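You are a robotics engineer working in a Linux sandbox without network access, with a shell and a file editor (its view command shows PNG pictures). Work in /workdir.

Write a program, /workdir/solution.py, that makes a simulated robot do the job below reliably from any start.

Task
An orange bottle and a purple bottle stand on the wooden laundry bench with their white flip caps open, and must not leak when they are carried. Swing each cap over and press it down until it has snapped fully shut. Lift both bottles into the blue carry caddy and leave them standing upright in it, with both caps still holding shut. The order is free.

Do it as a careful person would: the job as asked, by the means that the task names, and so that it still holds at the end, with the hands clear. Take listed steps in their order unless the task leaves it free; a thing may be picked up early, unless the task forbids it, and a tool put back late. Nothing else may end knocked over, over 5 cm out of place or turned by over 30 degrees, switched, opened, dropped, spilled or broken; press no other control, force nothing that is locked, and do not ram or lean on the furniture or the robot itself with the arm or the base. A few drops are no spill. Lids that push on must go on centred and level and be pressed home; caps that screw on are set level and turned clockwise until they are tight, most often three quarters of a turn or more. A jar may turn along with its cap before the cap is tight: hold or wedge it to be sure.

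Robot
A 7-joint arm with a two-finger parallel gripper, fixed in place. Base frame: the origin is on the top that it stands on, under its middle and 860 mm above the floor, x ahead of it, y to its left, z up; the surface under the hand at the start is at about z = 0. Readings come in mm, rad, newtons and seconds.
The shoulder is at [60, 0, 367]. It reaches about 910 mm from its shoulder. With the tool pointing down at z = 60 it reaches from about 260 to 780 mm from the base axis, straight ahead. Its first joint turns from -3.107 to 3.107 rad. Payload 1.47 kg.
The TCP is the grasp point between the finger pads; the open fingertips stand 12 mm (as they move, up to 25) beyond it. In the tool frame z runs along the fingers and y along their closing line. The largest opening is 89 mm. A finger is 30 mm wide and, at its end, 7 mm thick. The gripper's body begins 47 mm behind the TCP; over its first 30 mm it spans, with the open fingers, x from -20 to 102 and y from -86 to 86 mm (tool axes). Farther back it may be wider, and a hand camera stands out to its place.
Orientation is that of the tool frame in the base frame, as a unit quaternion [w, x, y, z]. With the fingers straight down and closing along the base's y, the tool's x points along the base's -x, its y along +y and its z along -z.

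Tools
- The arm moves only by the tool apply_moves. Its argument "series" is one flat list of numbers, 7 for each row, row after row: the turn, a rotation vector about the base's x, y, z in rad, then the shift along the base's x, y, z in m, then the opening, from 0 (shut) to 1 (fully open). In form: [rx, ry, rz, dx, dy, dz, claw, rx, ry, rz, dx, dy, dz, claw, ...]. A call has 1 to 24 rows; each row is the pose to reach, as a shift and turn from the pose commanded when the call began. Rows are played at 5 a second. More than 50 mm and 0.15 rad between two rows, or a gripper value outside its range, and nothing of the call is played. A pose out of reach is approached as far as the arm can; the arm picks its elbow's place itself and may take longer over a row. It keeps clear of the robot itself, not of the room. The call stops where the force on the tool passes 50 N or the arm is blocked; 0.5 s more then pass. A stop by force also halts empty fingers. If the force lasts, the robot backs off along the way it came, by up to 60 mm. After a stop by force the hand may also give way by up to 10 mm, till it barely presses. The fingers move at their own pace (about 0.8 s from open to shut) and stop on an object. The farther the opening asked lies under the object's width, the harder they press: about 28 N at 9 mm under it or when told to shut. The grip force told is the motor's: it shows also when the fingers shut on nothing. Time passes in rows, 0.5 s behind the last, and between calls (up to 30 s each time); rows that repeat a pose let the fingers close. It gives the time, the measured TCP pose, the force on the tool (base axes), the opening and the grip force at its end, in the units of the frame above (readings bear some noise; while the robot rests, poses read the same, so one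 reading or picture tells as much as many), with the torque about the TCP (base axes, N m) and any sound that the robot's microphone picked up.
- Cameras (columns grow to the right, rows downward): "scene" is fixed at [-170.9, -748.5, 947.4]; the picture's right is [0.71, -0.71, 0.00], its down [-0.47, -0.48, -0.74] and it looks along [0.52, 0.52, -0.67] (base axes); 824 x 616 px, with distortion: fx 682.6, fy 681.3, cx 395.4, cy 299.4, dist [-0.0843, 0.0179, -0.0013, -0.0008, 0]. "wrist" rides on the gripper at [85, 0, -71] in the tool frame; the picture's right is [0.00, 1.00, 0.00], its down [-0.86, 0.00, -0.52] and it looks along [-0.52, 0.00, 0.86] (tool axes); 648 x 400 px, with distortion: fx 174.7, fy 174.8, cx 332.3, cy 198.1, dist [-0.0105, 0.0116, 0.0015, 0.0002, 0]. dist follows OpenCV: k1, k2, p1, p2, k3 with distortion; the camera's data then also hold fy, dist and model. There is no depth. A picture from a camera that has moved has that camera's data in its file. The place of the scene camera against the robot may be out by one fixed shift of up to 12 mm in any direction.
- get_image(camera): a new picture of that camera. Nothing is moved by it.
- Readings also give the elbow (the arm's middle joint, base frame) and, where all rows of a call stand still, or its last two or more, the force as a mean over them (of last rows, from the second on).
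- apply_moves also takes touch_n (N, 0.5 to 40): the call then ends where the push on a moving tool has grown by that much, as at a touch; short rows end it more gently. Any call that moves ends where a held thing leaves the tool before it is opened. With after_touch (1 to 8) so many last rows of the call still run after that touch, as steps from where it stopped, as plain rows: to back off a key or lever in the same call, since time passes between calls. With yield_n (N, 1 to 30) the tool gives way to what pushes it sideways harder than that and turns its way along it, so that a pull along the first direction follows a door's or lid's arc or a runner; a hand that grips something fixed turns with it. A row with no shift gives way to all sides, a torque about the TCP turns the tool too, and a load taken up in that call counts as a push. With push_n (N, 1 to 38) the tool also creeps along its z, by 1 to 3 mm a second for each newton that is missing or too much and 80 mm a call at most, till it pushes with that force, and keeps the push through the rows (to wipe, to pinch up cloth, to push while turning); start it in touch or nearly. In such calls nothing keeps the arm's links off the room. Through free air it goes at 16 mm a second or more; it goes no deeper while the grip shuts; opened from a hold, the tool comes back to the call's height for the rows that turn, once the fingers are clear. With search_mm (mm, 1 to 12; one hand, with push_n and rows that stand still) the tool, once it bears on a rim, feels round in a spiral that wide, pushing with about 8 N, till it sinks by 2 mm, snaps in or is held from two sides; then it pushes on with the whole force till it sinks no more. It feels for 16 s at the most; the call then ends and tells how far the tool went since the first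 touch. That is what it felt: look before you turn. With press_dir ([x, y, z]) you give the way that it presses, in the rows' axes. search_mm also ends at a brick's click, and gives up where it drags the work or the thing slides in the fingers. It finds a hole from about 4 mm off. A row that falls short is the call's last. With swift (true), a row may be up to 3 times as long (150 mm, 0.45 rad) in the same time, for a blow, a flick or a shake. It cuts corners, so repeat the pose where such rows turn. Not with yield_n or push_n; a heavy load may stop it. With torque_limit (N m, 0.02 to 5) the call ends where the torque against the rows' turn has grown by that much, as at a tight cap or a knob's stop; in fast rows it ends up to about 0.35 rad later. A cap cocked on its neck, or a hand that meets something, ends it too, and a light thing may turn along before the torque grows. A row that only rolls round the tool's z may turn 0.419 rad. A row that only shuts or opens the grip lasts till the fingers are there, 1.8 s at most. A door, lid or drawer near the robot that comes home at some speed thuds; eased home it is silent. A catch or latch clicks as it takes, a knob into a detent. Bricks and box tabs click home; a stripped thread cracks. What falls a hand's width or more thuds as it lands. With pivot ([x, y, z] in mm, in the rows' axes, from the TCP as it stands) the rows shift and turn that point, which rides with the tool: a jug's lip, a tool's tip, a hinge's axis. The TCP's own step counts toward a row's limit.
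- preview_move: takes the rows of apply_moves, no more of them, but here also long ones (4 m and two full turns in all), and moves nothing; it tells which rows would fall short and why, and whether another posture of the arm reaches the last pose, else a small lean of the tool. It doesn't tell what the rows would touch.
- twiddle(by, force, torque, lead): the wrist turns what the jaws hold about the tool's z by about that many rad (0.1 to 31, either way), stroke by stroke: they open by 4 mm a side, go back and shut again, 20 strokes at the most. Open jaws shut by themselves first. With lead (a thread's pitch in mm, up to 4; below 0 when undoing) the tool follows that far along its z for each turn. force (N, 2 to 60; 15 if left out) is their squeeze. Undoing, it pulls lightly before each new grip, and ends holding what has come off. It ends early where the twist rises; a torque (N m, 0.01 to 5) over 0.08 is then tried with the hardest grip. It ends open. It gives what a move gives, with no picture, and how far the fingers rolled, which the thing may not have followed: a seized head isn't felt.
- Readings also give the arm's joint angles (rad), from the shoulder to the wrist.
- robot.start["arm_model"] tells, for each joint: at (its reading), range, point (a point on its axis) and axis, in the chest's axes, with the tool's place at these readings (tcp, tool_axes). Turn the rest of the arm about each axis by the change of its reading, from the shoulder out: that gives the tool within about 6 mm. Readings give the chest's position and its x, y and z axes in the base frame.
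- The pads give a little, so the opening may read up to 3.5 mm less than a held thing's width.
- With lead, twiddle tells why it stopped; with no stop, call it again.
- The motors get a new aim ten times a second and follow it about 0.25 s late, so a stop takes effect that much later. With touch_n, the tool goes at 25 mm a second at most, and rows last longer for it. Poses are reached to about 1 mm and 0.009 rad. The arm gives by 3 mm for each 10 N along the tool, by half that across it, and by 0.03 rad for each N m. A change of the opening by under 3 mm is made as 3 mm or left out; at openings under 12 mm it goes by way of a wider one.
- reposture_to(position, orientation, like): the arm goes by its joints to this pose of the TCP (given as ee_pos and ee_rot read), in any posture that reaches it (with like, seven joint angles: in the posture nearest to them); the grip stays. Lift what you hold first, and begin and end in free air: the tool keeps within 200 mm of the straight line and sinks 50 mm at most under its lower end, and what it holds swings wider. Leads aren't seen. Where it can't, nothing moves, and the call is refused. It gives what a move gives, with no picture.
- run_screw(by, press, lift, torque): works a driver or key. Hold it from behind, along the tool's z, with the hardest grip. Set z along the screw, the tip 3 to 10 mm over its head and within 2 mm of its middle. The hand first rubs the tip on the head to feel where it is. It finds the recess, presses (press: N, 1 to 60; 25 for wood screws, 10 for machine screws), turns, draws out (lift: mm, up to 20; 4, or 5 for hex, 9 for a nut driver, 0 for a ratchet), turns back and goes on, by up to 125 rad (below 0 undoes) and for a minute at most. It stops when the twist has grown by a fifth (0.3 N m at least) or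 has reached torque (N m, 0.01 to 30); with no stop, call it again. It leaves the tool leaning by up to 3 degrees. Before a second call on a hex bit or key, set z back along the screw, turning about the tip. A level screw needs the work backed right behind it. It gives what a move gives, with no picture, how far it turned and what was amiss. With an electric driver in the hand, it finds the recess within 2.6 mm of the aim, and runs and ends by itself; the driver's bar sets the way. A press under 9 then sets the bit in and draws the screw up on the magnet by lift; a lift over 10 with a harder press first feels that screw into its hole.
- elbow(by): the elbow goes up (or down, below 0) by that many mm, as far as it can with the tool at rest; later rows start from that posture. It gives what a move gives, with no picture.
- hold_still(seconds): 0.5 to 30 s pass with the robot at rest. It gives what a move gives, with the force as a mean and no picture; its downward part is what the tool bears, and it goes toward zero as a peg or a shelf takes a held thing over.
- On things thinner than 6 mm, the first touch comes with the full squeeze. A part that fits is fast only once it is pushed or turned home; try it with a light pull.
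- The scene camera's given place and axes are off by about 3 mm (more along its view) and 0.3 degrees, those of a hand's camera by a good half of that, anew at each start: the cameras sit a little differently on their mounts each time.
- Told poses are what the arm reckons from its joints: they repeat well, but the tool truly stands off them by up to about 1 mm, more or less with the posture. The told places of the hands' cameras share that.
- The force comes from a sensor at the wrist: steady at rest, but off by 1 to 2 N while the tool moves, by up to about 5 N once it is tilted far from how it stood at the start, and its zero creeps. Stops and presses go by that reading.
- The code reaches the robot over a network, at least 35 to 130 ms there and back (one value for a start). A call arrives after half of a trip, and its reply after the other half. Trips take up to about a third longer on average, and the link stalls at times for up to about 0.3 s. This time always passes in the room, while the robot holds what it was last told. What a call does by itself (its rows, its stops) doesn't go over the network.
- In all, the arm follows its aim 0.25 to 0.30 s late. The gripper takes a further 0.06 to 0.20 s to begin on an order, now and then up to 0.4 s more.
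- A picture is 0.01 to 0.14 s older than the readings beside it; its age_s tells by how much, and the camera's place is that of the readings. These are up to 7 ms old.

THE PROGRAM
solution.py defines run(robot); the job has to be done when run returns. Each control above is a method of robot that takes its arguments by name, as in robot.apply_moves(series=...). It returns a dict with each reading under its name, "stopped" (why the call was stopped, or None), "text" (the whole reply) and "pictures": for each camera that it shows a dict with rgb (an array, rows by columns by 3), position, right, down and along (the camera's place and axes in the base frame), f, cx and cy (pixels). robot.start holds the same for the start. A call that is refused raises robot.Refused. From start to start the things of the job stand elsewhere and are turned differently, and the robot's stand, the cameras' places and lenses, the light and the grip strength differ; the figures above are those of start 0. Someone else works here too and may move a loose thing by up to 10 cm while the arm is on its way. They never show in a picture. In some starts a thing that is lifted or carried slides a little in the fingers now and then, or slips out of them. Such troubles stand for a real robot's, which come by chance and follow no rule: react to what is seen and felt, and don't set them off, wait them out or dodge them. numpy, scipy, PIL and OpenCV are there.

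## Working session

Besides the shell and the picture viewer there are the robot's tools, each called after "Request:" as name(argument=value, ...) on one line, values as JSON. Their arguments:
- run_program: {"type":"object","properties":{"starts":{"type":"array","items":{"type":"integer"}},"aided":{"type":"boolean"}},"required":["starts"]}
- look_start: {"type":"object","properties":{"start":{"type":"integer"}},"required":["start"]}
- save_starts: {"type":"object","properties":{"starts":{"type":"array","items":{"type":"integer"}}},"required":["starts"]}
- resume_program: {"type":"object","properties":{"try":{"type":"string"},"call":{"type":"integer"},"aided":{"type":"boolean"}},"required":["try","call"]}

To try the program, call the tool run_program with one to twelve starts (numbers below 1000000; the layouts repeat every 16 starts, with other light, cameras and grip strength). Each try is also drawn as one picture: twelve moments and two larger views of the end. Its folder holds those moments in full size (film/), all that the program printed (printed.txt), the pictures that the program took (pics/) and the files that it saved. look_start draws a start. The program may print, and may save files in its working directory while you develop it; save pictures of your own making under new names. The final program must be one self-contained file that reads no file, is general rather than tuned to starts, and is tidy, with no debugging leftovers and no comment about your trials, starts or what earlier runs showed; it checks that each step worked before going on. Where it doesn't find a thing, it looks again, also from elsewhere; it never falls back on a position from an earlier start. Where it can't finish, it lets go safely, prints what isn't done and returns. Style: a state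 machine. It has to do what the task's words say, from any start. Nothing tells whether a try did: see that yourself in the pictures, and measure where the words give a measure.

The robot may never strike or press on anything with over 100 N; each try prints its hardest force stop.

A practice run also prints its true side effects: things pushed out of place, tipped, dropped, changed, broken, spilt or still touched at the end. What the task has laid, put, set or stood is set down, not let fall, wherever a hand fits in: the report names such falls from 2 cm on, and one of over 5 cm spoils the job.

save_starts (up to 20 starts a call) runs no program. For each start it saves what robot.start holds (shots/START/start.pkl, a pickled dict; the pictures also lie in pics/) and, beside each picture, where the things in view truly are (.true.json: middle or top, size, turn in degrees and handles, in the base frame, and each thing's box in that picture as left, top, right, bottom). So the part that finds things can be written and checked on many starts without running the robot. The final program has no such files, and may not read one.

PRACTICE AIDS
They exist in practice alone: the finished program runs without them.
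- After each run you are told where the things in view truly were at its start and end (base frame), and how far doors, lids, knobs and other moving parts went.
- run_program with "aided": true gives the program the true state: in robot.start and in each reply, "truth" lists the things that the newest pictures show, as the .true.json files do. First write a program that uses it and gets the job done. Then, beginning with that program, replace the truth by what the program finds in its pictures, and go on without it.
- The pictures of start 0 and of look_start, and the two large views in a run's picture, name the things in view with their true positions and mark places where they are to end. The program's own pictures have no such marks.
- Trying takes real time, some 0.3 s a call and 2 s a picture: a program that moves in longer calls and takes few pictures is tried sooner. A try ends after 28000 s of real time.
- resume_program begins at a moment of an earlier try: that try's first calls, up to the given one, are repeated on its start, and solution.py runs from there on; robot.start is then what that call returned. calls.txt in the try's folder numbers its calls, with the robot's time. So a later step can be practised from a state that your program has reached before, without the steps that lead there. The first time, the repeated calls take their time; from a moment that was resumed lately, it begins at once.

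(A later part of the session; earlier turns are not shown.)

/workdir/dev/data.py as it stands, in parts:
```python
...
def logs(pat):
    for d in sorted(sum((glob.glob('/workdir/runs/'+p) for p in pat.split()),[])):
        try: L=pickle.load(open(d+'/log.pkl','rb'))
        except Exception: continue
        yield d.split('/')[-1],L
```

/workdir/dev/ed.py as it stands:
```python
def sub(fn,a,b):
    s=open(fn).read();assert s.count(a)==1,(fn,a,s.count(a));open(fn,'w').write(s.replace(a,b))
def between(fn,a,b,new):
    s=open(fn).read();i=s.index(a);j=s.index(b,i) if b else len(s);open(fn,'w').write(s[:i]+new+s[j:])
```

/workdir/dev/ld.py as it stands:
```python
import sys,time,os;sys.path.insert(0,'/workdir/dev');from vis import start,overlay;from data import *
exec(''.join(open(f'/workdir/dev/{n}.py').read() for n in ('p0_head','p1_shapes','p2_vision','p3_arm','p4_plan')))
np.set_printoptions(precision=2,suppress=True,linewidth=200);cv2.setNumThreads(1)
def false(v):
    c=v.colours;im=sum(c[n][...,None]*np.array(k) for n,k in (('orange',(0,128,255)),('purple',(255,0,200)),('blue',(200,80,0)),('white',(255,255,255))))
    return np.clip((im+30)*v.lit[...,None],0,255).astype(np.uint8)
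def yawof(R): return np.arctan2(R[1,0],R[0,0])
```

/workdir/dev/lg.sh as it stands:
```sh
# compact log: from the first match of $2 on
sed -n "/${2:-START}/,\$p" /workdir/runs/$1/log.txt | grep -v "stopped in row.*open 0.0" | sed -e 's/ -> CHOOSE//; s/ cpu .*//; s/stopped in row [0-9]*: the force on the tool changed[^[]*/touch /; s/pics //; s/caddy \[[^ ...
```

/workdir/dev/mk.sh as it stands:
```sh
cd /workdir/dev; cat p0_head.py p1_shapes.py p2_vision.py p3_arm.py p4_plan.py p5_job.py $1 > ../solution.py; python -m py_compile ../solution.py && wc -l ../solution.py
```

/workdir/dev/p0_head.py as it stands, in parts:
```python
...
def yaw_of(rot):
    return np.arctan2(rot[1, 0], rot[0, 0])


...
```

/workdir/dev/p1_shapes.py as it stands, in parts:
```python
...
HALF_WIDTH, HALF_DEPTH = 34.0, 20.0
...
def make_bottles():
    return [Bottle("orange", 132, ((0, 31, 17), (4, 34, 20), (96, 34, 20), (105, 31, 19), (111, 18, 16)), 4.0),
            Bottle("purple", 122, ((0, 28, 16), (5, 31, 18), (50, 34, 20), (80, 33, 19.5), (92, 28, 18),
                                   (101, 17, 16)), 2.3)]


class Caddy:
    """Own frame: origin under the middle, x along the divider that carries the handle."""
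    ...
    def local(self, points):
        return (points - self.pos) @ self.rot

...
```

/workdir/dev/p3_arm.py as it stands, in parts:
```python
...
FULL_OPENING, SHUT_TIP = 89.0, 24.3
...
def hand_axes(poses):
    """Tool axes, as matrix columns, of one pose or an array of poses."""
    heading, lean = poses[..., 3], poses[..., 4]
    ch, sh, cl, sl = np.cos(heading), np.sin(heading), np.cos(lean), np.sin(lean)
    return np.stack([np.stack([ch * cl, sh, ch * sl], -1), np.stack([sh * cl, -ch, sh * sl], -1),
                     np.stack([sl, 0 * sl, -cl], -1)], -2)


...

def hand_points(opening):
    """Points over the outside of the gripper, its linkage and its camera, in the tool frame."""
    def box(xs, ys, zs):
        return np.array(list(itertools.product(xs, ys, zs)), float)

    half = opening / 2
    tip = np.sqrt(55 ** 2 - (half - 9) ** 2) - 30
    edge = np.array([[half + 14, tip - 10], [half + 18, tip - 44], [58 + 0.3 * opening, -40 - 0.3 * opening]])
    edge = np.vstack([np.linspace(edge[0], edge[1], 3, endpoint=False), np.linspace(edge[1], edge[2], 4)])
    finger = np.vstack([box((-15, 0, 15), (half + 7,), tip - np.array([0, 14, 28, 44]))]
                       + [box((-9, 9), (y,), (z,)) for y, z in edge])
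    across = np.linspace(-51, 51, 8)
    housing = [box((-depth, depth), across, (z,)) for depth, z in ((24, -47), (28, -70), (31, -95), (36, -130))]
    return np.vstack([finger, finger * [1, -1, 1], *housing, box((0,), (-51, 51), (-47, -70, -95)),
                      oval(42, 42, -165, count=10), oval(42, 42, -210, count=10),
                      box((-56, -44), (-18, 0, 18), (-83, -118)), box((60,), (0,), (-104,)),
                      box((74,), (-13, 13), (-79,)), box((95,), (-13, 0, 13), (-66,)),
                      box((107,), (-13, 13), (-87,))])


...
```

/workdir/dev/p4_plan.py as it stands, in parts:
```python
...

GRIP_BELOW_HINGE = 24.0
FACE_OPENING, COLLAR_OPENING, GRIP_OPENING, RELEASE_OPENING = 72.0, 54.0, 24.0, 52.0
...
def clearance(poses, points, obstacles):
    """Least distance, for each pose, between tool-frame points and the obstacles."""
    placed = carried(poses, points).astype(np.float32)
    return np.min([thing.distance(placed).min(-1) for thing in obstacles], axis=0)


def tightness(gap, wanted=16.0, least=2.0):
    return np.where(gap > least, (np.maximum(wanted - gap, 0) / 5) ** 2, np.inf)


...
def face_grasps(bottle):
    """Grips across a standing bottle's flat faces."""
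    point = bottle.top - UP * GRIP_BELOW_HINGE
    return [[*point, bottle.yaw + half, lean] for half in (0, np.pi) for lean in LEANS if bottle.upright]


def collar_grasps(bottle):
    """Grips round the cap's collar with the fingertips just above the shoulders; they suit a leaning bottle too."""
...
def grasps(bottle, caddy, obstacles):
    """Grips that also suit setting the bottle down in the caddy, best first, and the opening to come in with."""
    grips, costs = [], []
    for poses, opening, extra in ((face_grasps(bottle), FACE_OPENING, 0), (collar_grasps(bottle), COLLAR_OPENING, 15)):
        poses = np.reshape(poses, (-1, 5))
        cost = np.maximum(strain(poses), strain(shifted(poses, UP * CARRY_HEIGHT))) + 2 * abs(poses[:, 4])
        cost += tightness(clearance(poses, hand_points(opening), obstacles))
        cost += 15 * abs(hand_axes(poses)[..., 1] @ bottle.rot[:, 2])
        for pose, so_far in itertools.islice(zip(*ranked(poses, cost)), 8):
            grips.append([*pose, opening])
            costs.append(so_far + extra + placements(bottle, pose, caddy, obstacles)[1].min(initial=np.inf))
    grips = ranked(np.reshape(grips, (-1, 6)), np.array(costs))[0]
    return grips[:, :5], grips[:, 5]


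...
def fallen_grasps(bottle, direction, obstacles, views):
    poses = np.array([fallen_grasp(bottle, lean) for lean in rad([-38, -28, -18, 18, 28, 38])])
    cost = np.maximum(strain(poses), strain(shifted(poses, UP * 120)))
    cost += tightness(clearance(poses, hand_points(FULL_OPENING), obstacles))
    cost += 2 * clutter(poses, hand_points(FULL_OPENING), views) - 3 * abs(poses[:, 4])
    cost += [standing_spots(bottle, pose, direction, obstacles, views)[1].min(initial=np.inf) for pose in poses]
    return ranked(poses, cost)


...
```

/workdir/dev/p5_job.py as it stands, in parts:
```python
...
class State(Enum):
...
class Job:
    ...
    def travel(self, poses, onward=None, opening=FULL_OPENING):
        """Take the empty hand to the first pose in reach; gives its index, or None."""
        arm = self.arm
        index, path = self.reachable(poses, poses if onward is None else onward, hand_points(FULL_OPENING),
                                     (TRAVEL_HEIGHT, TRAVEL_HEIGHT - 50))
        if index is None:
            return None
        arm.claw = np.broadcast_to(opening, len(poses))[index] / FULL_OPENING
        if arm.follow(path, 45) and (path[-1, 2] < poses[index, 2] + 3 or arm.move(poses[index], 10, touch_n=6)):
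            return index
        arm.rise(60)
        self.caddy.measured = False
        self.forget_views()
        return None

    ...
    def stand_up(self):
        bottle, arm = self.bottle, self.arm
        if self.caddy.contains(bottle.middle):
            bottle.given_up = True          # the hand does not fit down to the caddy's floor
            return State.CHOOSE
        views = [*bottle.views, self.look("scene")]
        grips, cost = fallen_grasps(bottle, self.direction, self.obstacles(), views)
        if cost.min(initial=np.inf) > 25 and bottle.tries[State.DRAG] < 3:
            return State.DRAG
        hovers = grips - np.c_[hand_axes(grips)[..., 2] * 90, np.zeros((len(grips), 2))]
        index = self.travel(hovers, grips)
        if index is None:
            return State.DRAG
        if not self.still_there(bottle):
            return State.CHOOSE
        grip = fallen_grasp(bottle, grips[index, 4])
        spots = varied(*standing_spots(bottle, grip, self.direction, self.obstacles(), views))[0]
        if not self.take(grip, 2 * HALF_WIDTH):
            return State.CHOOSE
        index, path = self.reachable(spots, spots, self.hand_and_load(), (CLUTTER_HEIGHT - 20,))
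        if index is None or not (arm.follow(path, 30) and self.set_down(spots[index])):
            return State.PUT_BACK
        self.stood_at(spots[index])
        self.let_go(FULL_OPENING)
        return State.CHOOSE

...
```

```bash
cd /workdir/dev; for s in 13 16 10; do echo "######## $s"; sh lg.sh 017_start$s "=== DROP"; done
```

```text
######## 13
71.7 === DROP orange 17 of 20 [787. 8.8 217. ] over caddy -> [776.0, 12.0, 70.0] tilt 0 IN
81.0 UNWIND lean 0 orange [787.4 8.8 66. ] yaw 0 flap 0 up S err [11.4 -3.2] 0
83.7 MEASURE_CADDY [15] lean 30 cerr [-1.2 1.9] 0.0 orange [786. 13.1 66. ] yaw -1 flap 0 up S err [10. 1.1] -1
86.8 INSPECT [16] lean 20 orange [774.7 12.6 70. ] yaw -179 flap 0 up S err [-1.3 0.6] 1
95.2 FOLD_CAP [17] lean 15 orange [775.1 12.6 70. ] yaw -176 flap 0 up S err [-0.9 0.6] 4 -> PRESS_CAP
101.9 INSPECT [18] lean 20 orange [775.4 13.1 70. ] yaw 180 flap 0 up S err [-0.6 1.1] 0
106.3 INSPECT [19] lean -0 purple [316.9 22.2 61. ] yaw -146 flap 0 up S err [-3.1 0.2] -3
118.4 GRIP [20, 21] lean -20 purple [316.9 20. 61. ] yaw -141 flap 0 up S err [-3.1 -2. ] 2 -> CARRY
124.7 === DROP purple 15 of 36 [535.7 -29. 196.9] bench -> [649.0, -49.0, 20.0] tilt 90 OUT
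130.8 MEASURE_CADDY [24] lean 30 cerr [-1.7 1.8] 0.0 purple [568.2 -41.1 61. ] yaw 0 flap 0 up S err [-80.8 7.9] -84
134.3 INSPECT [25] lean -0 purple [647.3 -47.5 20. ] yaw 84 flap 0 TIP90 S err [-1.7 1.5] -0
136.7 INSPECT [26] lean 0 purple [647.5 -47.5 20. ] yaw 83 flap 0 TIP90 S err [-1.5 1.5] -1
136.7 STAND_UP [27] lean 0 purple [647.5 -47.5 20. ] yaw 83 flap 0 TIP90 S err [-1.5 1.5] -1 -> DRAG
161.9 DRAG [28, 29] lean -0 purple [533. -47.8 23. ] yaw 83 flap 0 TIP88 S err [-116. 1.2] -1
163.6 INSPECT [30] lean 0 purple [527.5 -47.7 20. ] yaw 83 flap 0 TIP90 S err [-2.5 1.3] -1
172.9 touch z 121.1 F [0.2, -1.2, 0.9] open 88.9
174.1 STAND_UP [31] lean -38 purple [527.5 -47.7 20. ] yaw 83 flap 0 TIP90 S err [-2.5 1.3] -1 -> DRAG
179.7 Traceback (most recent call last):
 File "solution.py", line 1434, in run
 try: j.run()
 ~~~~~^^
 File "solution.py", line 950, in run
 state = getattr(self, state.name.lower())()
 File "solution.py", line 1416, in g
 try: r=f(self)
 ~^^^^^^
 File "solution.py", line 1299, in drag
 shift = self.stroke(lambda: dragging_strokes(bottle, self.direction, self.obstacles(), views), 8)
 File "solution.py", line 1067, in stroke
 if index is None or second_look and not self.still_there(self.bottle):
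 ~~~~~~~~~~~~~~~~^^^^^^^^^^^^^
 File "solution.py", line 1014, in still_there
 bottle.views = [bottle.views[0], view]
 ~~~~~~~~~~~~^^^
IndexError: list index out of range

######## 16
76.5 === DROP orange 19 of 20 [ 440.2 -396.8 171.7] over caddy -> [442.0, -397.0, 70.0] tilt 0 IN
83.6 MEASURE_CADDY [13] lean 30 cerr [-2.5 2.5] 0.0 orange [ 439.5 -396.4 66. ] yaw -0 flap 0 up S err [-2.5 0.6] -24
87.1 INSPECT [14] lean 20 orange [ 441. -395.9 70. ] yaw -160 flap 0 up S err [-1. 1.1] -4
97.9 FOLD_CAP [15] lean -0 orange [ 442.1 -395.5 70. ] yaw -158 flap 0 up S err [0.1 1.5] -2 -> PRESS_CAP
105.9 INSPECT [16] lean 20 orange [ 441.2 -395.9 70. ] yaw -159 flap 0 up S err [-0.8 1.1] -2
108.4 INSPECT [17] lean 0 purple [ 321.5 -331.2 61. ] yaw 79 flap 0 up S err [-1.5 1.8] -0
122.8 GRIP [18, 19] lean 40 purple [ 323. -332. 61.] yaw 79 flap 0 up S err [-0. 1.] -0 -> CARRY
127.4 ['heard: thud'] z 261.7 F [-0.3, 0.0, -0.2] open 55.2
129.5 === DROP purple 8 of 18 [ 462.3 -394.2 271.3] over caddy -> [650.0, -192.0, 20.0] tilt 90 OUT
136.7 UNWIND lean 0 purple [ 506.3 -438.4 61. ] yaw 0 flap 0 up S err [-143.7 -246.4] -38
138.5 MEASURE_CADDY [22] lean 30 cerr [-0.8 1.5] 0.0 purple [ 508.1 -439.4 61. ] yaw 0 flap 0 up S err [-141.9 -247.4] -38
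141.4 INSPECT [23] lean 0 purple [ 648.8 -191.2 20. ] yaw -141 flap 0 TIP90 S err [-1.2 0.8] 1
144.2 INSPECT [24] lean -0 purple [ 650.6 -189.9 22. ] yaw -141 flap 0 TIP86 S err [0.6 2.1] 1
169.0 touch z 77.4 F [0.7, -0.3, -2.2] open 67.5
171.9 STAND_UP [25, 26] lean -62 purple [ 253.2 -157.9 61.4] yaw -159 flap 0 up S err [-396.8 34.1] -17
175.4 INSPECT [27] lean 0 purple [ 251. -155.4 61. ] yaw -161 flap 0 up S err [-2. 0.6] 4
185.7 FOLD_CAP [28] lean -0 purple [ 251. -156.9 61. ] yaw -165 flap 0 up S err [-2. -0.9] 0 -> PRESS_CAP
193.3 INSPECT [29] lean 0 purple [ 250.5 -155.1 61. ] yaw -163 flap 0 up S err [-2.5 0.9] 2
206.6 GRIP [30, 31] lean -20 purple [ 250.5 -157. 61. ] yaw -165 flap 0 up S err [-2.5 -1. ] 0 -> CARRY
213.4 ['heard: thud'] z 206.1 F [-0.3, 0.2, 0.0] open 55.2
214.7 === DROP purple 17 of 22 [ 520.1 -453. 250.8] over caddy -> [601.0, -521.0, 24.0] tilt 90 IN
221.9 MEASURE_CADDY [34] lean 30 cerr [-0.1 1.2] 0.0 purple [ 519.7 -452.7 61. ] yaw -0 flap 0 up S err [-81.3 68.3] -44
224.9 INSPECT [35] lean 0 purple [ 599.7 -517.3 25.5] yaw 43 flap 0 TIP97 S err [-1.3 3.7] -1
229.6 INSPECT [36] lean 35 purple [ 600. -519.1 25.6] yaw 43 flap 0 TIP97 S err [-1. 1.9] -1
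229.6 STAND_UP lean 35 purple [ 600. -519.1 25.6] yaw 43 flap 0 TIP97 S err [-1. 1.9] -1
232.9 INSPECT [37] lean 20 orange [ 441. -396.4 70. ] yaw -156 flap 0 up S err [-1. 0.6] 1
235.0 FINISH lean 20 orange [ 441. -396.4 70. ] yaw -156 flap 0 up S err [-1. 0.6] 1 -> DONE
######## 10
75.2 === DROP orange 15 of 24 [ 402.5 -499. 261. ] bench -> [503.0, -576.0, 24.0] tilt 90 IN
81.2 MEASURE_CADDY [13] lean 30 cerr [2.6 0.3] -0.3 orange [ 462. -531.7 66. ] yaw 0 flap 0 up S err [-41. 44.3] -47
84.3 INSPECT [14] lean 20 orange [ 501.9 -578.2 27.7] yaw 46 flap 0 TIP87 S err [-1.1 -2.2] -1
87.5 INSPECT [15] lean 20 orange [ 502.6 -579.2 35.8] yaw 46 flap 0 TIP79 S err [-0.4 -3.2] -1
87.5 STAND_UP lean 20 orange [ 502.6 -579.2 35.8] yaw 46 flap 0 TIP79 S err [-0.4 -3.2] -1
90.8 INSPECT [16] lean 0 purple [ 269.7 -430.3 61. ] yaw -164 flap 0 up S err [-0.3 -1.3] -2
104.1 GRIP [17, 18] lean -20 purple [ 268.2 -430.3 61. ] yaw -164 flap 0 up S err [-1.8 -1.3] -2 -> CARRY
107.8 ['heard: thud'] z 272.1 F [0.2, -0.3, -0.1] open 55.5
109.0 === DROP purple 8 of 19 [ 455. -370.1 251.2] bench -> [491.0, -376.0, 61.0] tilt 0 OUT
114.4 MEASURE_CADDY [21] lean 30 cerr [1.6 1.2] -0.3 purple [ 498.1 -410.9 61. ] yaw 0 flap 0 up S err [ 7.1 -34.9] -62
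119.9 INSPECT [22, 23] lean 0 purple [ 488.6 -373.7 61. ] yaw 67 flap 0 up S err [-2.4 2.3] 5
129.1 FOLD_CAP [24] lean 0 purple [ 490.1 -374.1 61. ] yaw 66 flap 0 up S err [-0.9 1.9] 4 -> PRESS_CAP
138.9 INSPECT [25] lean 35 purple [ 490.1 -378.5 61. ] yaw 61 flap 0 up S err [ 0.1 -2.5] -3
153.5 touch z 105.0 F [0.3, 0.1, 0.0] open 72.2
159.5 GRIP [26, 27] lean -20 purple [ 490.9 -378.9 61. ] yaw 66 flap 0 up S err [ 0.9 -2.9] 2 -> CARRY
165.5 ['heard: thud'] z 175.3 F [0.3, -0.1, 0.1] open 54.8
166.7 === DROP purple 12 of 13 [ 543.1 -452. 171.9] over caddy -> [558.0, -311.0, 20.0] tilt 90 OUT
173.5 MEASURE_CADDY [30] lean 30 cerr [ 0.9 -0.5] -0.6 purple [ 659.6 -481.5 61. ] yaw -6 flap 0 up S err [ 101.6 -170.5] 25
174.9 MEASURE_CADDY [31] lean 30 cerr [ 2.3 -0.7] -0.6 purple [ 661.1 -481.7 61. ] yaw -6 flap 0 up S err [ 103.1 -170.7] 25
178.1 INSPECT [32] lean 20 purple [ 558.1 -311.5 20. ] yaw 149 flap 0 TIP90 S err [ 0.1 -0.5] -0
180.7 INSPECT [33] lean 0 purple [ 561.3 -313.8 33. ] yaw 145 flap 0 TIP74 S err [ 3.3 -2.8] -4
196.3 touch z 29.1 F [0.1, -0.3, 0.8] open 88.8
206.2 touch z 80.4 F [0.2, 0.1, -1.7] open 67.7
209.2 STAND_UP [34, 35] lean 45 purple [ 430.7 -274.2 58.6] yaw 83 flap 0 up S err [-127.3 36.8] -66
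212.5 INSPECT [36] lean -0 purple [ 424.2 -275.7 61. ] yaw -101 flap 0 up S err [-0.8 -1.7] -0
222.6 FOLD_CAP [37] lean -0 purple [ 424.2 -274.2 61. ] yaw -101 flap 0 up S err [-0.8 -0.2] -0 -> PRESS_CAP
230.3 INSPECT [38] lean 0 purple [ 424.2 -275.4 61. ] yaw -103 flap 0 up S err [-0.8 -1.4] -2
242.6 GRIP [39, 40] lean 30 purple [ 424.2 -273.5 61. ] yaw -99 flap 0 up S err [-0.8 0.5] 2 -> CARRY
249.8 === DROP purple 11 of 19 [ 646.5 -458.1 273.7] over caddy -> [691.0, -489.0, 24.0] tilt 90 IN
255.2 MEASURE_CADDY [43] lean 30 cerr [ 1. -0.1] -0.1 purple [ 669. -473.4 61. ] yaw -1 flap 0 up S err [-22. 15.6] -45
259.8 INSPECT [44] lean 20 purple [ 690.6 -490.5 24.4] yaw 44 flap 0 TIP88 S err [-0.4 -1.5] -0
263.1 INSPECT [45] lean 20 purple [ 692. -491.9 27.4] yaw 45 flap 0 TIP84 S err [ 1. -2.9] 1
263.1 STAND_UP lean 20 purple [ 692. -491.9 27.4] yaw 45 flap 0 TIP84 S err [ 1. -2.9] 1
264.8 FINISH lean 20 purple [ 692. -491.9 27.4] yaw 45 flap 0 TIP84 S err [ 1. -2.9] 1 -> DONE
```

```bash
cd /workdir/dev; for s in 11 7 2; do echo "######## $s"; grep -E "=== DROP|RIGHT|STAND_UP|DRAG" /workdir/runs/017_start$s/log.txt | cut -c1-150; done
```

```text
######## 11
77.0 === DROP orange 23 of 24 [751.8  71.9 172. ] over caddy -> [752.0, 72.0, 70.0] tilt 0 IN
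123.8 === DROP purple 11 of 27 [627.  -41.9 251.4] bench -> [505.0, -89.0, 20.0] tilt 90 OUT
163.3 STAND_UP pics [25, 26] lean -51  purple [466.8  43.8  60.7] yaw -110 flap 0 up snapped err [-38.2 132.8] -30 -> CHOOSE cpu 0.8 J [ 2.7 -1.1 -2.5
213.3 === DROP purple 28 of 36 [749.9 -48.3 264.5] over caddy -> [739.0, -47.0, 65.0] tilt 0 IN
######## 7
87.3 === DROP orange 25 of 26 [780.6  11.5 171.9] over caddy -> [780.0, 13.0, 70.0] tilt 0 IN
142.3 === DROP purple 10 of 24 [638.3 -71.5 239.3] bench -> [598.0, -122.0, -840.0] tilt 90 OUT
######## 2
74.9 === DROP orange 14 of 17 [654.4  65.2 216.8] over caddy -> [636.0, 56.0, 70.0] tilt 0 IN
121.9 === DROP purple 5 of 17 [537.3 -44.7 250.8] bench -> [544.0, -40.0, 61.0] tilt 0 OUT
163.7 === DROP purple 15 of 17 [656.3 -64.3 218.8] over caddy -> [670.0, -67.0, 65.0] tilt 0 IN
```

View /workdir/runs/017_start10/film.png

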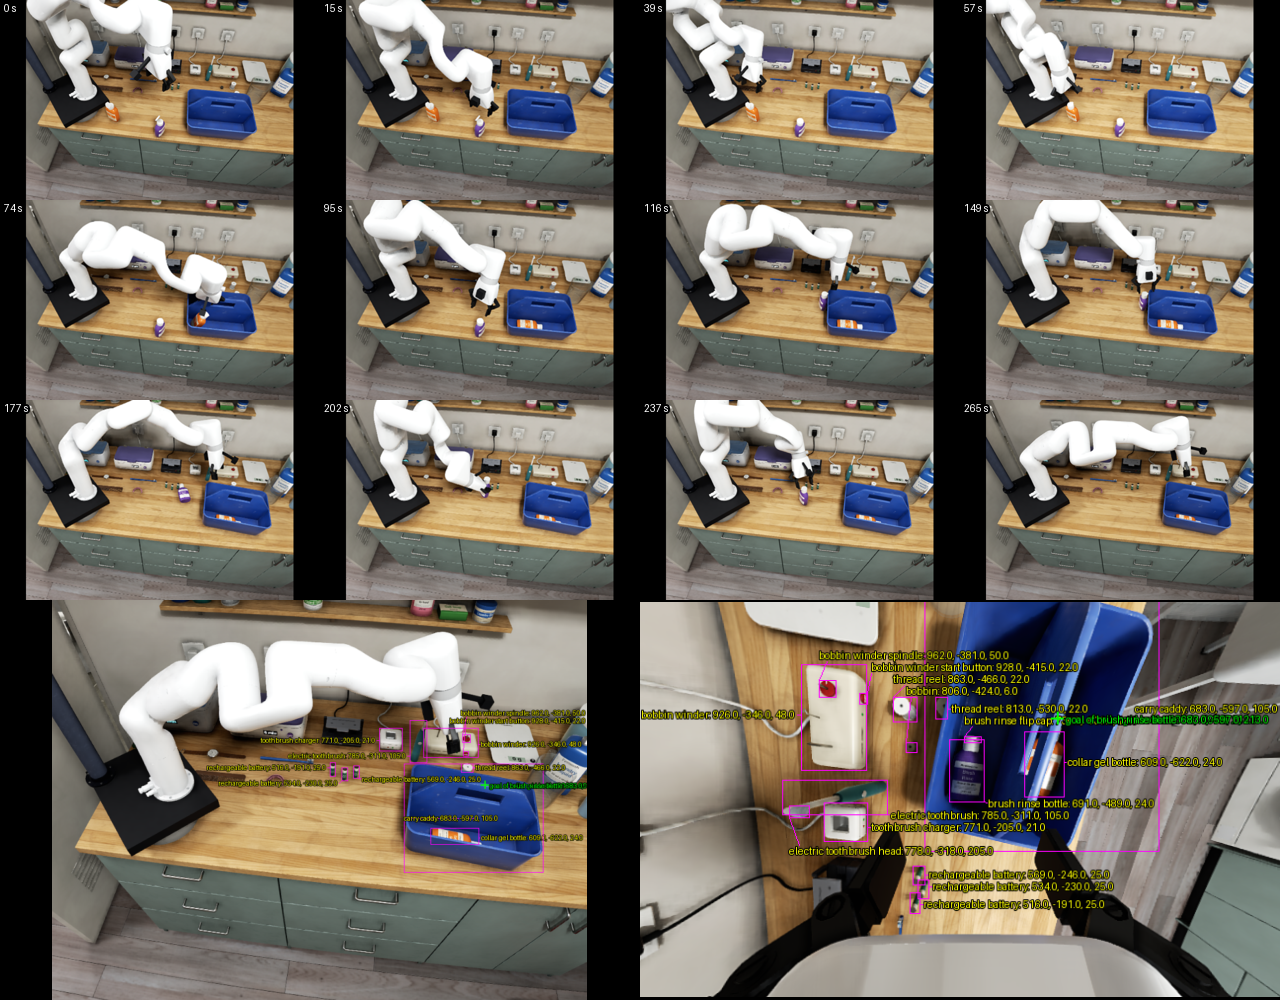

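```bash
cd /workdir/dev; export OPENBLAS_NUM_THREADS=1; cat > /tmp/t.py <<'E'
exec(open('/workdir/dev/ld.py').read())
for d,L in logs('017_start10'):
    for i in range(20,32):
        l=L[i];T=l['truth']
        print(i,l['tag'],l['cam'],l['p'],T['carry caddy']['centre'],T['carry caddy']['yaw'],T['brush rinse bottle']['centre'],l['caddy'][0])
E
python /tmp/t.py; sed -n '/^.* 15[0-9]\.[0-9]/,/ 17[0-9]\.[0-9]/p' /workdir/runs/017_start10/calls.txt | cut -c1-150 | head -40
```

```text
20 grip wrist [ 498.  -410.8  272.1] [577.0, -570.0, 105.0] -45.0 [491.0, -376.0, 61.0] [ 578.56 -568.71    0.  ]
21 measure_caddy wrist [ 511.7 -495.4  319.7] [577.0, -570.0, 105.0] -45.0 [491.0, -376.0, 61.0] [ 578.56 -568.71    0.  ]
22 inspect wrist [ 498.7 -410.3  238.7] [577.0, -570.0, 105.0] -45.0 [491.0, -376.0, 61.0] [ 578.62 -568.83    0.  ]
23 inspect wrist [ 498.3 -411.4  240.6] [577.0, -570.0, 105.0] -45.0 [491.0, -376.0, 61.0] [ 578.62 -568.83    0.  ]
24 fold_cap wrist [ 488.4 -374.2  201.8] [577.0, -570.0, 105.0] -45.0 [491.0, -376.0, 61.0] [ 578.62 -568.83    0.  ]
25 inspect wrist [ 432.1 -324.9  241. ] [579.0, -572.0, 105.0] -46.0 [490.0, -376.0, 61.0] [ 578.62 -568.83    0.  ]
26 grip scene [ 490.6 -378.6  173.2] [579.0, -572.0, 105.0] -46.0 [490.0, -376.0, 61.0] [ 578.62 -568.83    0.  ]
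27 grip wrist [ 490.6 -378.6  173.2] [579.0, -572.0, 105.0] -46.0 [490.0, -376.0, 61.0] [ 578.62 -568.83    0.  ]
28 grip scene [ 543.5 -454.   175.3] [681.0, -599.0, 105.0] -51.0 [558.0, -311.0, 20.0] [ 578.62 -568.83    0.  ]
29 grip wrist [ 543.5 -454.   175.3] [681.0, -599.0, 105.0] -51.0 [558.0, -311.0, 20.0] [ 578.62 -568.83    0.  ]
30 measure_caddy wrist [ 510.5 -494.7  320.1] [681.0, -599.0, 105.0] -51.0 [558.0, -311.0, 20.0] [ 578.62 -568.83    0.  ]
31 measure_caddy wrist [ 610.2 -531.5  320. ] [681.0, -599.0, 105.0] -51.0 [558.0, -311.0, 20.0] [ 681.89 -599.46    0.  ]
112 153.5 s apply_moves
113 159.5 s apply_moves
114 160.3 s preview_move
115 161.7 s apply_moves
116 165.5 s apply_moves
117 166.7 s apply_moves
118 166.7 s get_image
119 166.9 s get_image
120 168.2 s apply_moves
121 169.8 s apply_moves
122 169.9 s preview_move
123 173.5 s apply_moves
```

```bash
cd /workdir/dev; export OPENBLAS_NUM_THREADS=1; python - <<'E'
from ed import *
sub('p5_job.py','bottle.views = [bottle.views[0], view]','bottle.views = [*bottle.views[:1], view]')
sub('p5_job.py','''        if index is None:
            return State.DRAG
''','''        if index is None:
            return State.DRAG if bottle.views else State.CHOOSE
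''')
sub('p5_job.py','''        hovers = grips - np.c_[hand_axes(grips)[..., 2] * 90, np.zeros((len(grips), 2))]
        index = self.travel(hovers, grips)
''','''        index = self.travel(drawn_back(grips, FALLEN_APPROACH), grips)
''')
sub('p3_arm.py','''def hand_points(opening):''','''def drawn_back(poses, distance):
    """The poses moved back along their own fingers."""
    return poses - np.c_[hand_axes(poses)[..., 2] * distance, np.zeros((len(poses), 2))]


def hand_points(opening):''')
sub('p4_plan.py','GRIP_BELOW_HINGE = 24.0','GRIP_BELOW_HINGE, FALLEN_APPROACH = 24.0, 90.0')
sub('p4_plan.py','''    cost += tightness(clearance(poses, hand_points(FULL_OPENING), obstacles))
    cost += 2 * clutter''','''    approach = np.array([drawn_back(poses, back) for back in np.linspace(0, FALLEN_APPROACH, 5)])
    cost += tightness(clearance(approach, hand_points(FULL_OPENING), obstacles).min(0))
    cost += 2 * clutter''')
sub('p4_plan.py','''        cost += tightness(clearance(poses, hand_points(opening), obstacles))
''','''        closing = np.vstack([hand_points(width) for width in np.linspace(opening, 2 * HALF_DEPTH, 3)])
        cost += tightness(clearance(poses, closing, obstacles))
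''')
E
cat > /tmp/t.py <<'E'
exec(open('/workdir/dev/ld.py').read())
for d,L in logs('017_start10'):
    l=L[26];c='purple'
    B={b.colour:b for b in make_bottles()};cad=Caddy();cad.pos,cad.rot=l['caddy']
    for k,b in B.items(): b.pos,b.rot,b.flap,b.snapped=l['est'][k][:4]
    b=B[c];ob=[Stand,cad]+[x for x in B.values() if x is not b and x.pos is not None]
    print(cad.local(b.pos),np.degrees(b.yaw-yaw_of(cad.rot)))
    G,O=grasps(b,cad,ob)
    for g,o in zip(G,O): print(g[:3],np.degrees(g[3:]),o,clearance(g,hand_points(o),ob),clearance(g,hand_points(40),ob))
    for name,P in (('face',face_grasps(b)),('collar',collar_grasps(b))):
        P=np.array(P);print(name,np.sort(clearance(P,np.vstack([hand_points(w) for w in (54,47,40)]),ob))[::-1][:10])
E
python /tmp/t.py
```

```text
[-197.49   71.07    0.  ] 106.61577605879387
[ 484.96 -369.61  133.03] [300.  40.] 54.0 4.837821960449219 3.36883544921875
[ 482.83 -371.24  133.03] [315.  40.] 54.0 5.2385827127738605 3.4646431528624015
[ 481.2  -373.37  133.03] [330.  40.] 54.0 4.837821960449219 3.36883544921875
[ 490.1  -378.51  129.  ] [315.   0.] 54.0 2.338375993837957 2.370588671805649
face [-4.96 -5.34 -5.34 -5.41 -5.51 -5.51 -6.04 -6.04 -6.08 -6.2 ]
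collar [3.46 3.37 3.37 2.34 2.34 1.23 1.23 1.17 1.17 0.69]
```

```bash
cd /workdir/dev; cat > devcollar.py <<'E'


# ======== practice harness: collar grips only
def face_grasps(bottle): return []
E
sh mk.sh "devlog.py devcollar.py"
```

```text
1446 ../solution.py
```

Request:
run_program(starts=[17,19,22], aided=true)

```text
start 17: the program ran to its end; ended at 117 s after 84 calls; force stops 0; side effects: none; picture: runs/018_start17/film.png
truly, at the start (base frame, mm): collar gel flip cap middle [369.0, 147.0, 149.0], turned to 70.0 degrees (shut 0.0, open 150.0); brush rinse flip cap middle [294.0, -92.0, 139.0], turned to 70.0 degrees (shut 0.0, open 150.0); collar gel bottle middle [365.0, 162.0, 66.0], turned -166.0 degrees; carry caddy middle [704.0, 18.0, 105.0], turned 179.0 degrees; brush rinse bottle middle [280.0, -99.0, 61.0], turned -63.0 degrees; rechargeable battery middle [450.0, 230.0, 25.0], turned 0.0 degrees
truly, at the end (base frame, mm): collar gel flip cap middle [601.0, 92.0, 140.0], turned to 0.0 degrees (shut 0.0, open 150.0); brush rinse flip cap middle [598.0, -27.0, 130.0], turned to -0.0 degrees (shut 0.0, open 150.0); collar gel bottle middle [601.0, 92.0, 70.0], turned -177.0 degrees; carry caddy middle [704.0, 18.0, 105.0], turned 179.0 degrees; brush rinse bottle middle [598.0, -27.0, 65.0], turned 1.0 degrees; electric toothbrush head middle [725.0, 326.0, 205.0], turned to -0.0 degrees (shut 0.0, open 360.0); rechargeable battery middle [530.0, 230.0, 25.0], turned 0.0 degrees; rechargeable battery middle [490.0, 215.0, 25.0], turned 0.0 degrees; electric toothbrush button middle [725.0, 321.0, 90.0], slid to -0.0 (shut 0.0, open 3.0); rechargeable battery middle [450.0, 230.0, 25.0], turned 0.0 degrees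; electric toothbrush middle [725.0, 335.0, 105.0], turned 0.0 degrees; bobbin middle [830.0, 200.0, 6.0], turned 0.0 degrees; bobbin middle [820.0, 270.0, 6.0], turned 0.0 degrees; battery charger contact lid middle [470.0, 405.0, 70.0], turned to -0.0 degrees (shut 0.0, open 160.0); toothbrush charger middle [640.0, 400.0, 21.0], turned 0.0 degrees; thread reel middle [900.0, 200.0, 22.0], turned 0.0 degrees
truly, parts that move: collar gel flip cap turns from 0 (shut) to 150 (open) degrees: 70 at the start, 0 to 70 on the way, 0 at the end; brush rinse flip cap turns from 0 (shut) to 150 (open) degrees: 70 at the start, 0 to 70 on the way, -0 at the end; electric toothbrush head turns from 0 (shut) to 360 (open) degrees: -0 at the start, -0 to -0 on the way, -0 at the end; electric toothbrush button slides from 0 (shut) to 3 (open) mm: -0 at the start, -0 to -0 on the way, -0 at the end; ultraviolet steriliser start button slides from 0 (shut) to 3 (open) mm: -0 at the start, -0 to -0 on the way, -0 at the end; battery charger contact lid turns from 0 (shut) to 160 (open) degrees: -0 at the start, -0 to -0 on the way, -0 at the end; ultraviolet steriliser lid turns from 0 (shut) to 100 (open) degrees: -0 at the start, -0 to -0 on the way, -0 at the end; laundry bench left top drawer slides from 0 (shut) to 390 (open) mm: 0 at the start, 0 to 0 on the way, 0 at the end

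start 19: the program ran to its end; ended at 330 s after 199 calls; force stops 0; side effects: battery tipped; battery tipped; battery tipped; brush rinse tipped; battery was pushed out of place; battery was pushed out of place; picture: runs/018_start19/film.png
truly, at the start (base frame, mm): collar gel flip cap middle [416.0, -58.0, 149.0], turned to 70.0 degrees (shut 0.0, open 150.0); brush rinse flip cap middle [549.0, 96.0, 139.0], turned to 70.0 degrees (shut 0.0, open 150.0); collar gel bottle middle [430.0, -63.0, 66.0], turned 72.0 degrees; carry caddy middle [810.0, 5.0, 105.0], turned 0.0 degrees; brush rinse bottle middle [536.0, 87.0, 61.0], turned -56.0 degrees
truly, at the end (base frame, mm): collar gel flip cap middle [703.0, -56.0, 140.0], turned to 0.1 degrees (shut 0.0, open 150.0); brush rinse flip cap middle [535.0, 282.0, 20.0], turned to 0.0 degrees (shut 0.0, open 150.0); collar gel bottle middle [703.0, -56.0, 70.0], turned 27.0 degrees; carry caddy middle [810.0, 5.0, 105.0], turned 0.0 degrees; brush rinse bottle middle [553.0, 219.0, 20.0], turned 16.0 degrees; rechargeable battery middle [627.0, 224.0, 7.0], turned -98.0 degrees; electric toothbrush head middle [775.0, 326.0, 205.0], turned to -0.0 degrees (shut 0.0, open 360.0); electric toothbrush button middle [775.0, 321.0, 90.0], slid to -0.0 (shut 0.0, open 3.0)
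truly, parts that move: collar gel flip cap turns from 0 (shut) to 150 (open) degrees: 70 at the start, -0 to 70 on the way, 0.1 at the end; brush rinse flip cap turns from 0 (shut) to 150 (open) degrees: 70 at the start, 0 to 70 on the way, 0 at the end; electric toothbrush head turns from 0 (shut) to 360 (open) degrees: -0 at the start, -0 to -0 on the way, -0 at the end; electric toothbrush button slides from 0 (shut) to 3 (open) mm: -0 at the start, -0 to -0 on the way, -0 at the end; battery charger contact lid turns from 0 (shut) to 160 (open) degrees: -0 at the start, -0 to -0 on the way, -0 at the end; ultraviolet steriliser start button slides from 0 (shut) to 3 (open) mm: -0 at the start, -0 to -0 on the way, -0 at the end; laundry bench middle top drawer slides from 0 (shut) to 390 (open) mm: 0 at the start, 0 to 0 on the way, 0 at the end
Not done: the purple bottle is not known to have its cap snapped shut and is not upright and is not in the caddy.

start 22: the program ran to its end; ended at 231 s after 153 calls; force stops 0; side effects: retainer was pushed out of place; picture: runs/018_start22/film.png
truly, at the start (base frame, mm): collar gel flip cap middle [367.0, 179.0, 149.0], turned to 70.0 degrees (shut 0.0, open 150.0); brush rinse flip cap middle [302.0, -4.0, 139.0], turned to 70.0 degrees (shut 0.0, open 150.0); collar gel bottle middle [382.0, 178.0, 66.0], turned 85.0 degrees; carry caddy middle [760.0, 5.0, 105.0], turned 0.0 degrees; brush rinse bottle middle [296.0, -18.0, 61.0], turned -23.0 degrees
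truly, at the end (base frame, mm): collar gel flip cap middle [653.0, 79.0, 140.0], turned to 0.0 degrees (shut 0.0, open 150.0); brush rinse flip cap middle [653.0, -61.0, 130.0], turned to -0.0 degrees (shut 0.0, open 150.0); collar gel bottle middle [653.0, 79.0, 70.0], turned 172.0 degrees; carry caddy middle [760.0, 5.0, 105.0], turned 0.0 degrees; brush rinse bottle middle [653.0, -61.0, 65.0], turned -22.0 degrees; electric toothbrush head middle [725.0, 326.0, 205.0], turned to -0.0 degrees (shut 0.0, open 360.0); rechargeable battery middle [530.0, 230.0, 25.0], turned 0.0 degrees; rechargeable battery middle [490.0, 215.0, 25.0], turned 0.0 degrees; electric toothbrush button middle [725.0, 321.0, 90.0], slid to -0.0 (shut 0.0, open 3.0); rechargeable battery middle [450.0, 230.0, 25.0], turned 0.0 degrees; electric toothbrush middle [725.0, 335.0, 105.0], turned 0.0 degrees; bobbin middle [830.0, 200.0, 6.0], turned 0.0 degrees; bobbin middle [820.0, 270.0, 6.0], turned 0.0 degrees; thread reel middle [900.0, 200.0, 22.0], turned 0.0 degrees; battery charger contact lid middle [470.0, 405.0, 70.0], turned to -0.0 degrees (shut 0.0, open 160.0); toothbrush charger middle [640.0, 400.0, 21.0], turned 0.0 degrees
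truly, parts that move: collar gel flip cap turns from 0 (shut) to 150 (open) degrees: 70 at the start, 0 to 70 on the way, 0 at the end; brush rinse flip cap turns from 0 (shut) to 150 (open) degrees: 70 at the start, 0 to 70 on the way, -0 at the end; electric toothbrush head turns from 0 (shut) to 360 (open) degrees: -0 at the start, -0 to -0 on the way, -0 at the end; electric toothbrush button slides from 0 (shut) to 3 (open) mm: -0 at the start, -0 to -0 on the way, -0 at the end; ultraviolet steriliser start button slides from 0 (shut) to 3 (open) mm: -0 at the start, -0 to -0 on the way, -0 at the end; battery charger contact lid turns from 0 (shut) to 160 (open) degrees: -0 at the start, -0 to -0 on the way, -0 at the end; ultraviolet steriliser lid turns from 0 (shut) to 100 (open) degrees: -0 at the start, -0 to -0 on the way, -0 at the end; ultrasonic cleaner start button slides from 0 (shut) to 3 (open) mm: -0 at the start, -0 to -0 on the way, -0 at the end
```

```bash
cd /workdir/dev; for s in 19 22; do echo "######## $s"; sh lg.sh 018_start$s "GRIP"; done
```

```text
######## 19
87.8 GRIP [11, 12] lean -0 orange [429.4 -60.9 66. ] yaw 69 flap 0 up S err [-0.6 2.1] -3 -> CARRY
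98.4 touch z 143.6 F [0.0, 0.1, -1.6] open 33.7
101.5 CARRY [13] lean -0 cerr [0.2 4.5] -0.0 orange [703.1 -54.6 70. ] yaw 29 flap 0 up S
106.0 INSPECT [14] lean 20 orange [702.2 -54.1 70. ] yaw 28 flap 0 up S err [-0.8 1.9] 1
109.4 INSPECT [15] lean 0 purple [534.8 88.6 61. ] yaw -51 flap 0 up S err [-1.2 1.6] 5
119.7 GRIP [16, 17] lean -0 purple [534.5 87.8 61. ] yaw -59 flap 0 up S err [-1.5 0.8] -3 -> CARRY
123.5 stopped in row 4: the held thing left the tool; the commanded pose is ['heard: thud'] z 278.8 F [0.2, 0.0, -0.1] open 24.0
123.5 CARRY lean -0 cerr [0.2 4.5] -0.0 purple [534.5 87.8 61. ] yaw -59 flap 0 up S -> PUT_BACK
125.6 PUT_BACK lean -0 purple [617. 86. 61.] yaw 0 flap 0 up S err [81. -1.] 56
127.8 MEASURE_CADDY [18] lean 30 cerr [0.8 5. ] 0.0 purple [617. 86. 61.] yaw 0 flap 0 up S err [ 64. -133.] -16
131.2 INSPECT [19] lean 35 purple [551.1 222.8 20.7] yaw -163 flap 0 TIP87 S err [-1.9 3.8] 1
134.7 INSPECT [20] lean -0 purple [554.1 222.5 28. ] yaw -167 flap 0 TIP79 S err [1.1 3.5] -3
148.7 touch z 79.9 F [0.2, -0.8, 1.2] open 88.7
149.8 STAND_UP [21, 22] lean -39 purple [552.1 220. 21.9] yaw -164 flap 0 TIP90 S err [-0.9 1. ] -0
153.6 INSPECT [23] lean 0 purple [553.4 221.3 27.4] yaw -167 flap 0 TIP80 S err [0.4 2.3] -3
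167.6 touch z 78.6 F [0.4, -0.3, 1.0] open 88.7
168.8 STAND_UP [24, 25] lean -38 purple [551.4 220.3 21.5] yaw -164 flap 0 TIP90 S err [-1.6 1.3] -0
172.7 INSPECT [26] lean 0 purple [553.3 222.2 26.7] yaw -167 flap 0 TIP81 S err [0.3 3.2] -3
186.6 touch z 79.7 F [0.1, 0.2, 0.0] open 88.7
187.7 STAND_UP [27, 28] lean -38 purple [551.3 220.2 25.5] yaw -166 flap 0 TIP86 S err [-1.7 1.2] -2
191.5 INSPECT [29] lean 0 purple [554.3 222.1 29.9] yaw -167 flap 0 TIP77 S err [1.3 3.1] -3
205.2 touch z 79.8 F [0.4, -0.1, 0.4] open 88.7
206.3 STAND_UP [30, 31] lean -38 purple [551.3 221.1 22.3] yaw -166 flap 0 TIP82 S err [-1.7 2.1] -2
210.2 INSPECT [32] lean -0 purple [555.1 223.6 29.9] yaw -167 flap 0 TIP77 S err [2.1 4.6] -3
224.1 touch z 79.4 F [0.2, 0.1, 0.1] open 88.7
225.2 STAND_UP [33, 34] lean -39 purple [551.6 221.1 22.8] yaw -166 flap 0 TIP83 S err [-1.4 2.1] -2
229.1 INSPECT [35] lean 0 purple [553.1 221.7 27.4] yaw -167 flap 0 TIP80 S err [0.1 2.7] -3
242.9 touch z 79.7 F [0.3, -0.4, 1.0] open 88.7
244.0 STAND_UP [36, 37] lean -38 purple [552.1 220.7 24.2] yaw -164 flap 0 TIP93 S err [-0.9 1.7] -0
248.0 INSPECT [38] lean 0 purple [554.6 221.7 28.7] yaw -167 flap 0 TIP79 S err [1.6 2.7] -3
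261.9 touch z 79.3 F [0.9, -0.1, 1.6] open 88.7
263.0 STAND_UP [39, 40] lean -38 purple [552.6 221.7 23.2] yaw -164 flap 0 TIP83 S err [-0.4 2.7] -0
266.9 INSPECT [41] lean -0 purple [553.8 221.9 28.7] yaw -167 flap 0 TIP79 S err [0.8 2.9] -3
280.8 touch z 79.7 F [0.1, 0.1, 0.2] open 88.7
281.9 STAND_UP [42, 43] lean -38 purple [551.3 220.4 23.7] yaw -166 flap 0 TIP84 S err [-1.7 1.4] -2
285.8 INSPECT [44] lean 0 purple [553.5 222.1 28.7] yaw -167 flap 0 TIP79 S err [0.5 3.1] -3
299.9 touch z 78.7 F [0.5, -0.2, 0.9] open 88.7
301.0 STAND_UP [45, 46] lean -39 purple [551. 220.1 21.7] yaw -166 flap 0 TIP83 S err [-2. 1.1] -2
304.9 INSPECT [47] lean -0 purple [555.3 222. 31.2] yaw -167 flap 0 TIP76 S err [2.3 3. ] -3
318.7 touch z 79.3 F [0.2, -0.1, 0.2] open 88.7
319.9 STAND_UP [48, 49] lean -38 purple [552.3 221. 22.9] yaw -164 flap 0 TIP83 S err [-0.7 2. ] -0
323.8 INSPECT [50] lean 0 purple [553.8 222.4 28. ] yaw -167 flap 0 TIP79 S err [0.8 3.4] -3
327.0 INSPECT [51] lean 20 orange [702.5 -54.3 70. ] yaw 26 flap 0 up S err [-0.5 1.7] -1
329.9 FINISH lean 20 orange [702.5 -54.3 70. ] yaw 26 flap 0 up S err [-0.5 1.7] -1 -> DONE
######## 22
65.1 GRIP [9, 10] lean 0 orange [380.8 177.4 66. ] yaw 86 flap 0 up S err [-1.2 -1.6] 1 -> CARRY
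67.9 stopped in row 3: the held thing left the tool; the commanded pose is z 229.8 F [-0.1, -0.3, -0.1] open 24.0
67.9 CARRY lean 0 cerr [0.5 2.7] -0.3 orange [380.8 177.4 66. ] yaw 86 flap 0 up S -> PUT_BACK
71.0 PUT_BACK lean 0 orange [381.2 177.4 66. ] yaw 0 flap 0 up S err [-0.8 -1.6] -85
73.5 MEASURE_CADDY [11] lean 30 cerr [-0.9 1.1] -0.3 orange [381.2 177.4 66. ] yaw 0 flap 0 up S err [117.2 -47.6] -74
77.8 INSPECT [12] lean 0 orange [264.9 226.8 34. ] yaw 162 flap 0 TIP90 S err [0.9 1.8] 88
79.8 INSPECT [13] lean 0 orange [265.4 229.2 34. ] yaw 167 flap 0 TIP90 S err [1.4 4.2] -87
99.5 stopped in row 5: the held thing left the tool; the commanded pose is z 134.3 F [-0.2, -0.4, 0.1] open 24.3
99.5 STAND_UP [14, 15] lean 11 orange [262.9 225.7 35.3] yaw -14 flap 0 TIP91 S err [-1.1 0.7] -88 -> PUT_BACK
103.0 PUT_BACK lean 11 orange [274.3 213.1 66. ] yaw 0 flap 0 up S err [ 10.3 -11.9] -74
107.0 MEASURE_CADDY [16] lean 30 cerr [0.5 1.6] -0.3 orange [274.3 213.1 66. ] yaw 0 flap 0 up S err [ 13.3 -15.9] -75
111.9 INSPECT [17] lean 0 orange [260.4 232.2 34. ] yaw 167 flap 0 TIP90 S err [-0.6 3.2] -88
140.8 touch z 88.8 F [-1.4, 0.4, -1.0] open 39.6
144.2 STAND_UP [18, 19] lean -62 orange [387.3 89.5 65.2] yaw 142 flap 0 up S err [ 126.3 -139.5] 67
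148.0 INSPECT [20] lean 0 orange [380.5 93.9 66. ] yaw 146 flap 0 up S err [-1.5 -1.1] 2
157.8 FOLD_CAP [21] lean -0 orange [379.7 94.3 66. ] yaw 149 flap 0 up S err [-2.3 -0.7] 5 -> PRESS_CAP
165.1 INSPECT [22] lean -0 orange [381.1 94.2 66. ] yaw 142 flap 0 up S err [-0.9 -0.8] -2
174.9 GRIP [23, 24] lean -0 orange [381.1 93.4 66. ] yaw 144 flap 0 up S err [-0.9 -1.6] -0 -> CARRY
185.1 touch z 142.7 F [0.3, -0.5, -1.4] open 33.6
188.2 CARRY [25] lean -0 cerr [0.5 1.6] -0.3 orange [652. 78.3 70. ] yaw 171 flap 0 up S
193.0 INSPECT [26] lean 20 orange [652.4 77.7 70. ] yaw 171 flap 0 up S err [-0.6 -1.3] -1
197.3 INSPECT [27] lean 0 purple [301.6 -22.4 61. ] yaw 163 flap 0 up S err [-1.4 -2.4] 7
209.4 GRIP [28, 29] lean -0 purple [301.6 -21.3 61. ] yaw 161 flap 0 up S err [-1.4 -1.3] 5 -> CARRY
219.9 touch z 132.8 F [-0.1, -0.3, -1.6] open 33.9
223.0 CARRY [30] lean -0 cerr [0.5 1.6] -0.3 purple [652.3 -63.5 65. ] yaw 162 flap 0 up S
226.8 INSPECT [31] lean 20 purple [652.3 -62.4 65. ] yaw -23 flap 0 up S err [-0.7 -1.4] -1
228.8 INSPECT [32] lean 20 orange [652.1 78.4 70. ] yaw 172 flap 0 up S err [-0.9 -0.6] 0
231.0 FINISH lean 20 orange [652.1 78.4 70. ] yaw 172 flap 0 up S err [-0.9 -0.6] 0 -> DONE
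```

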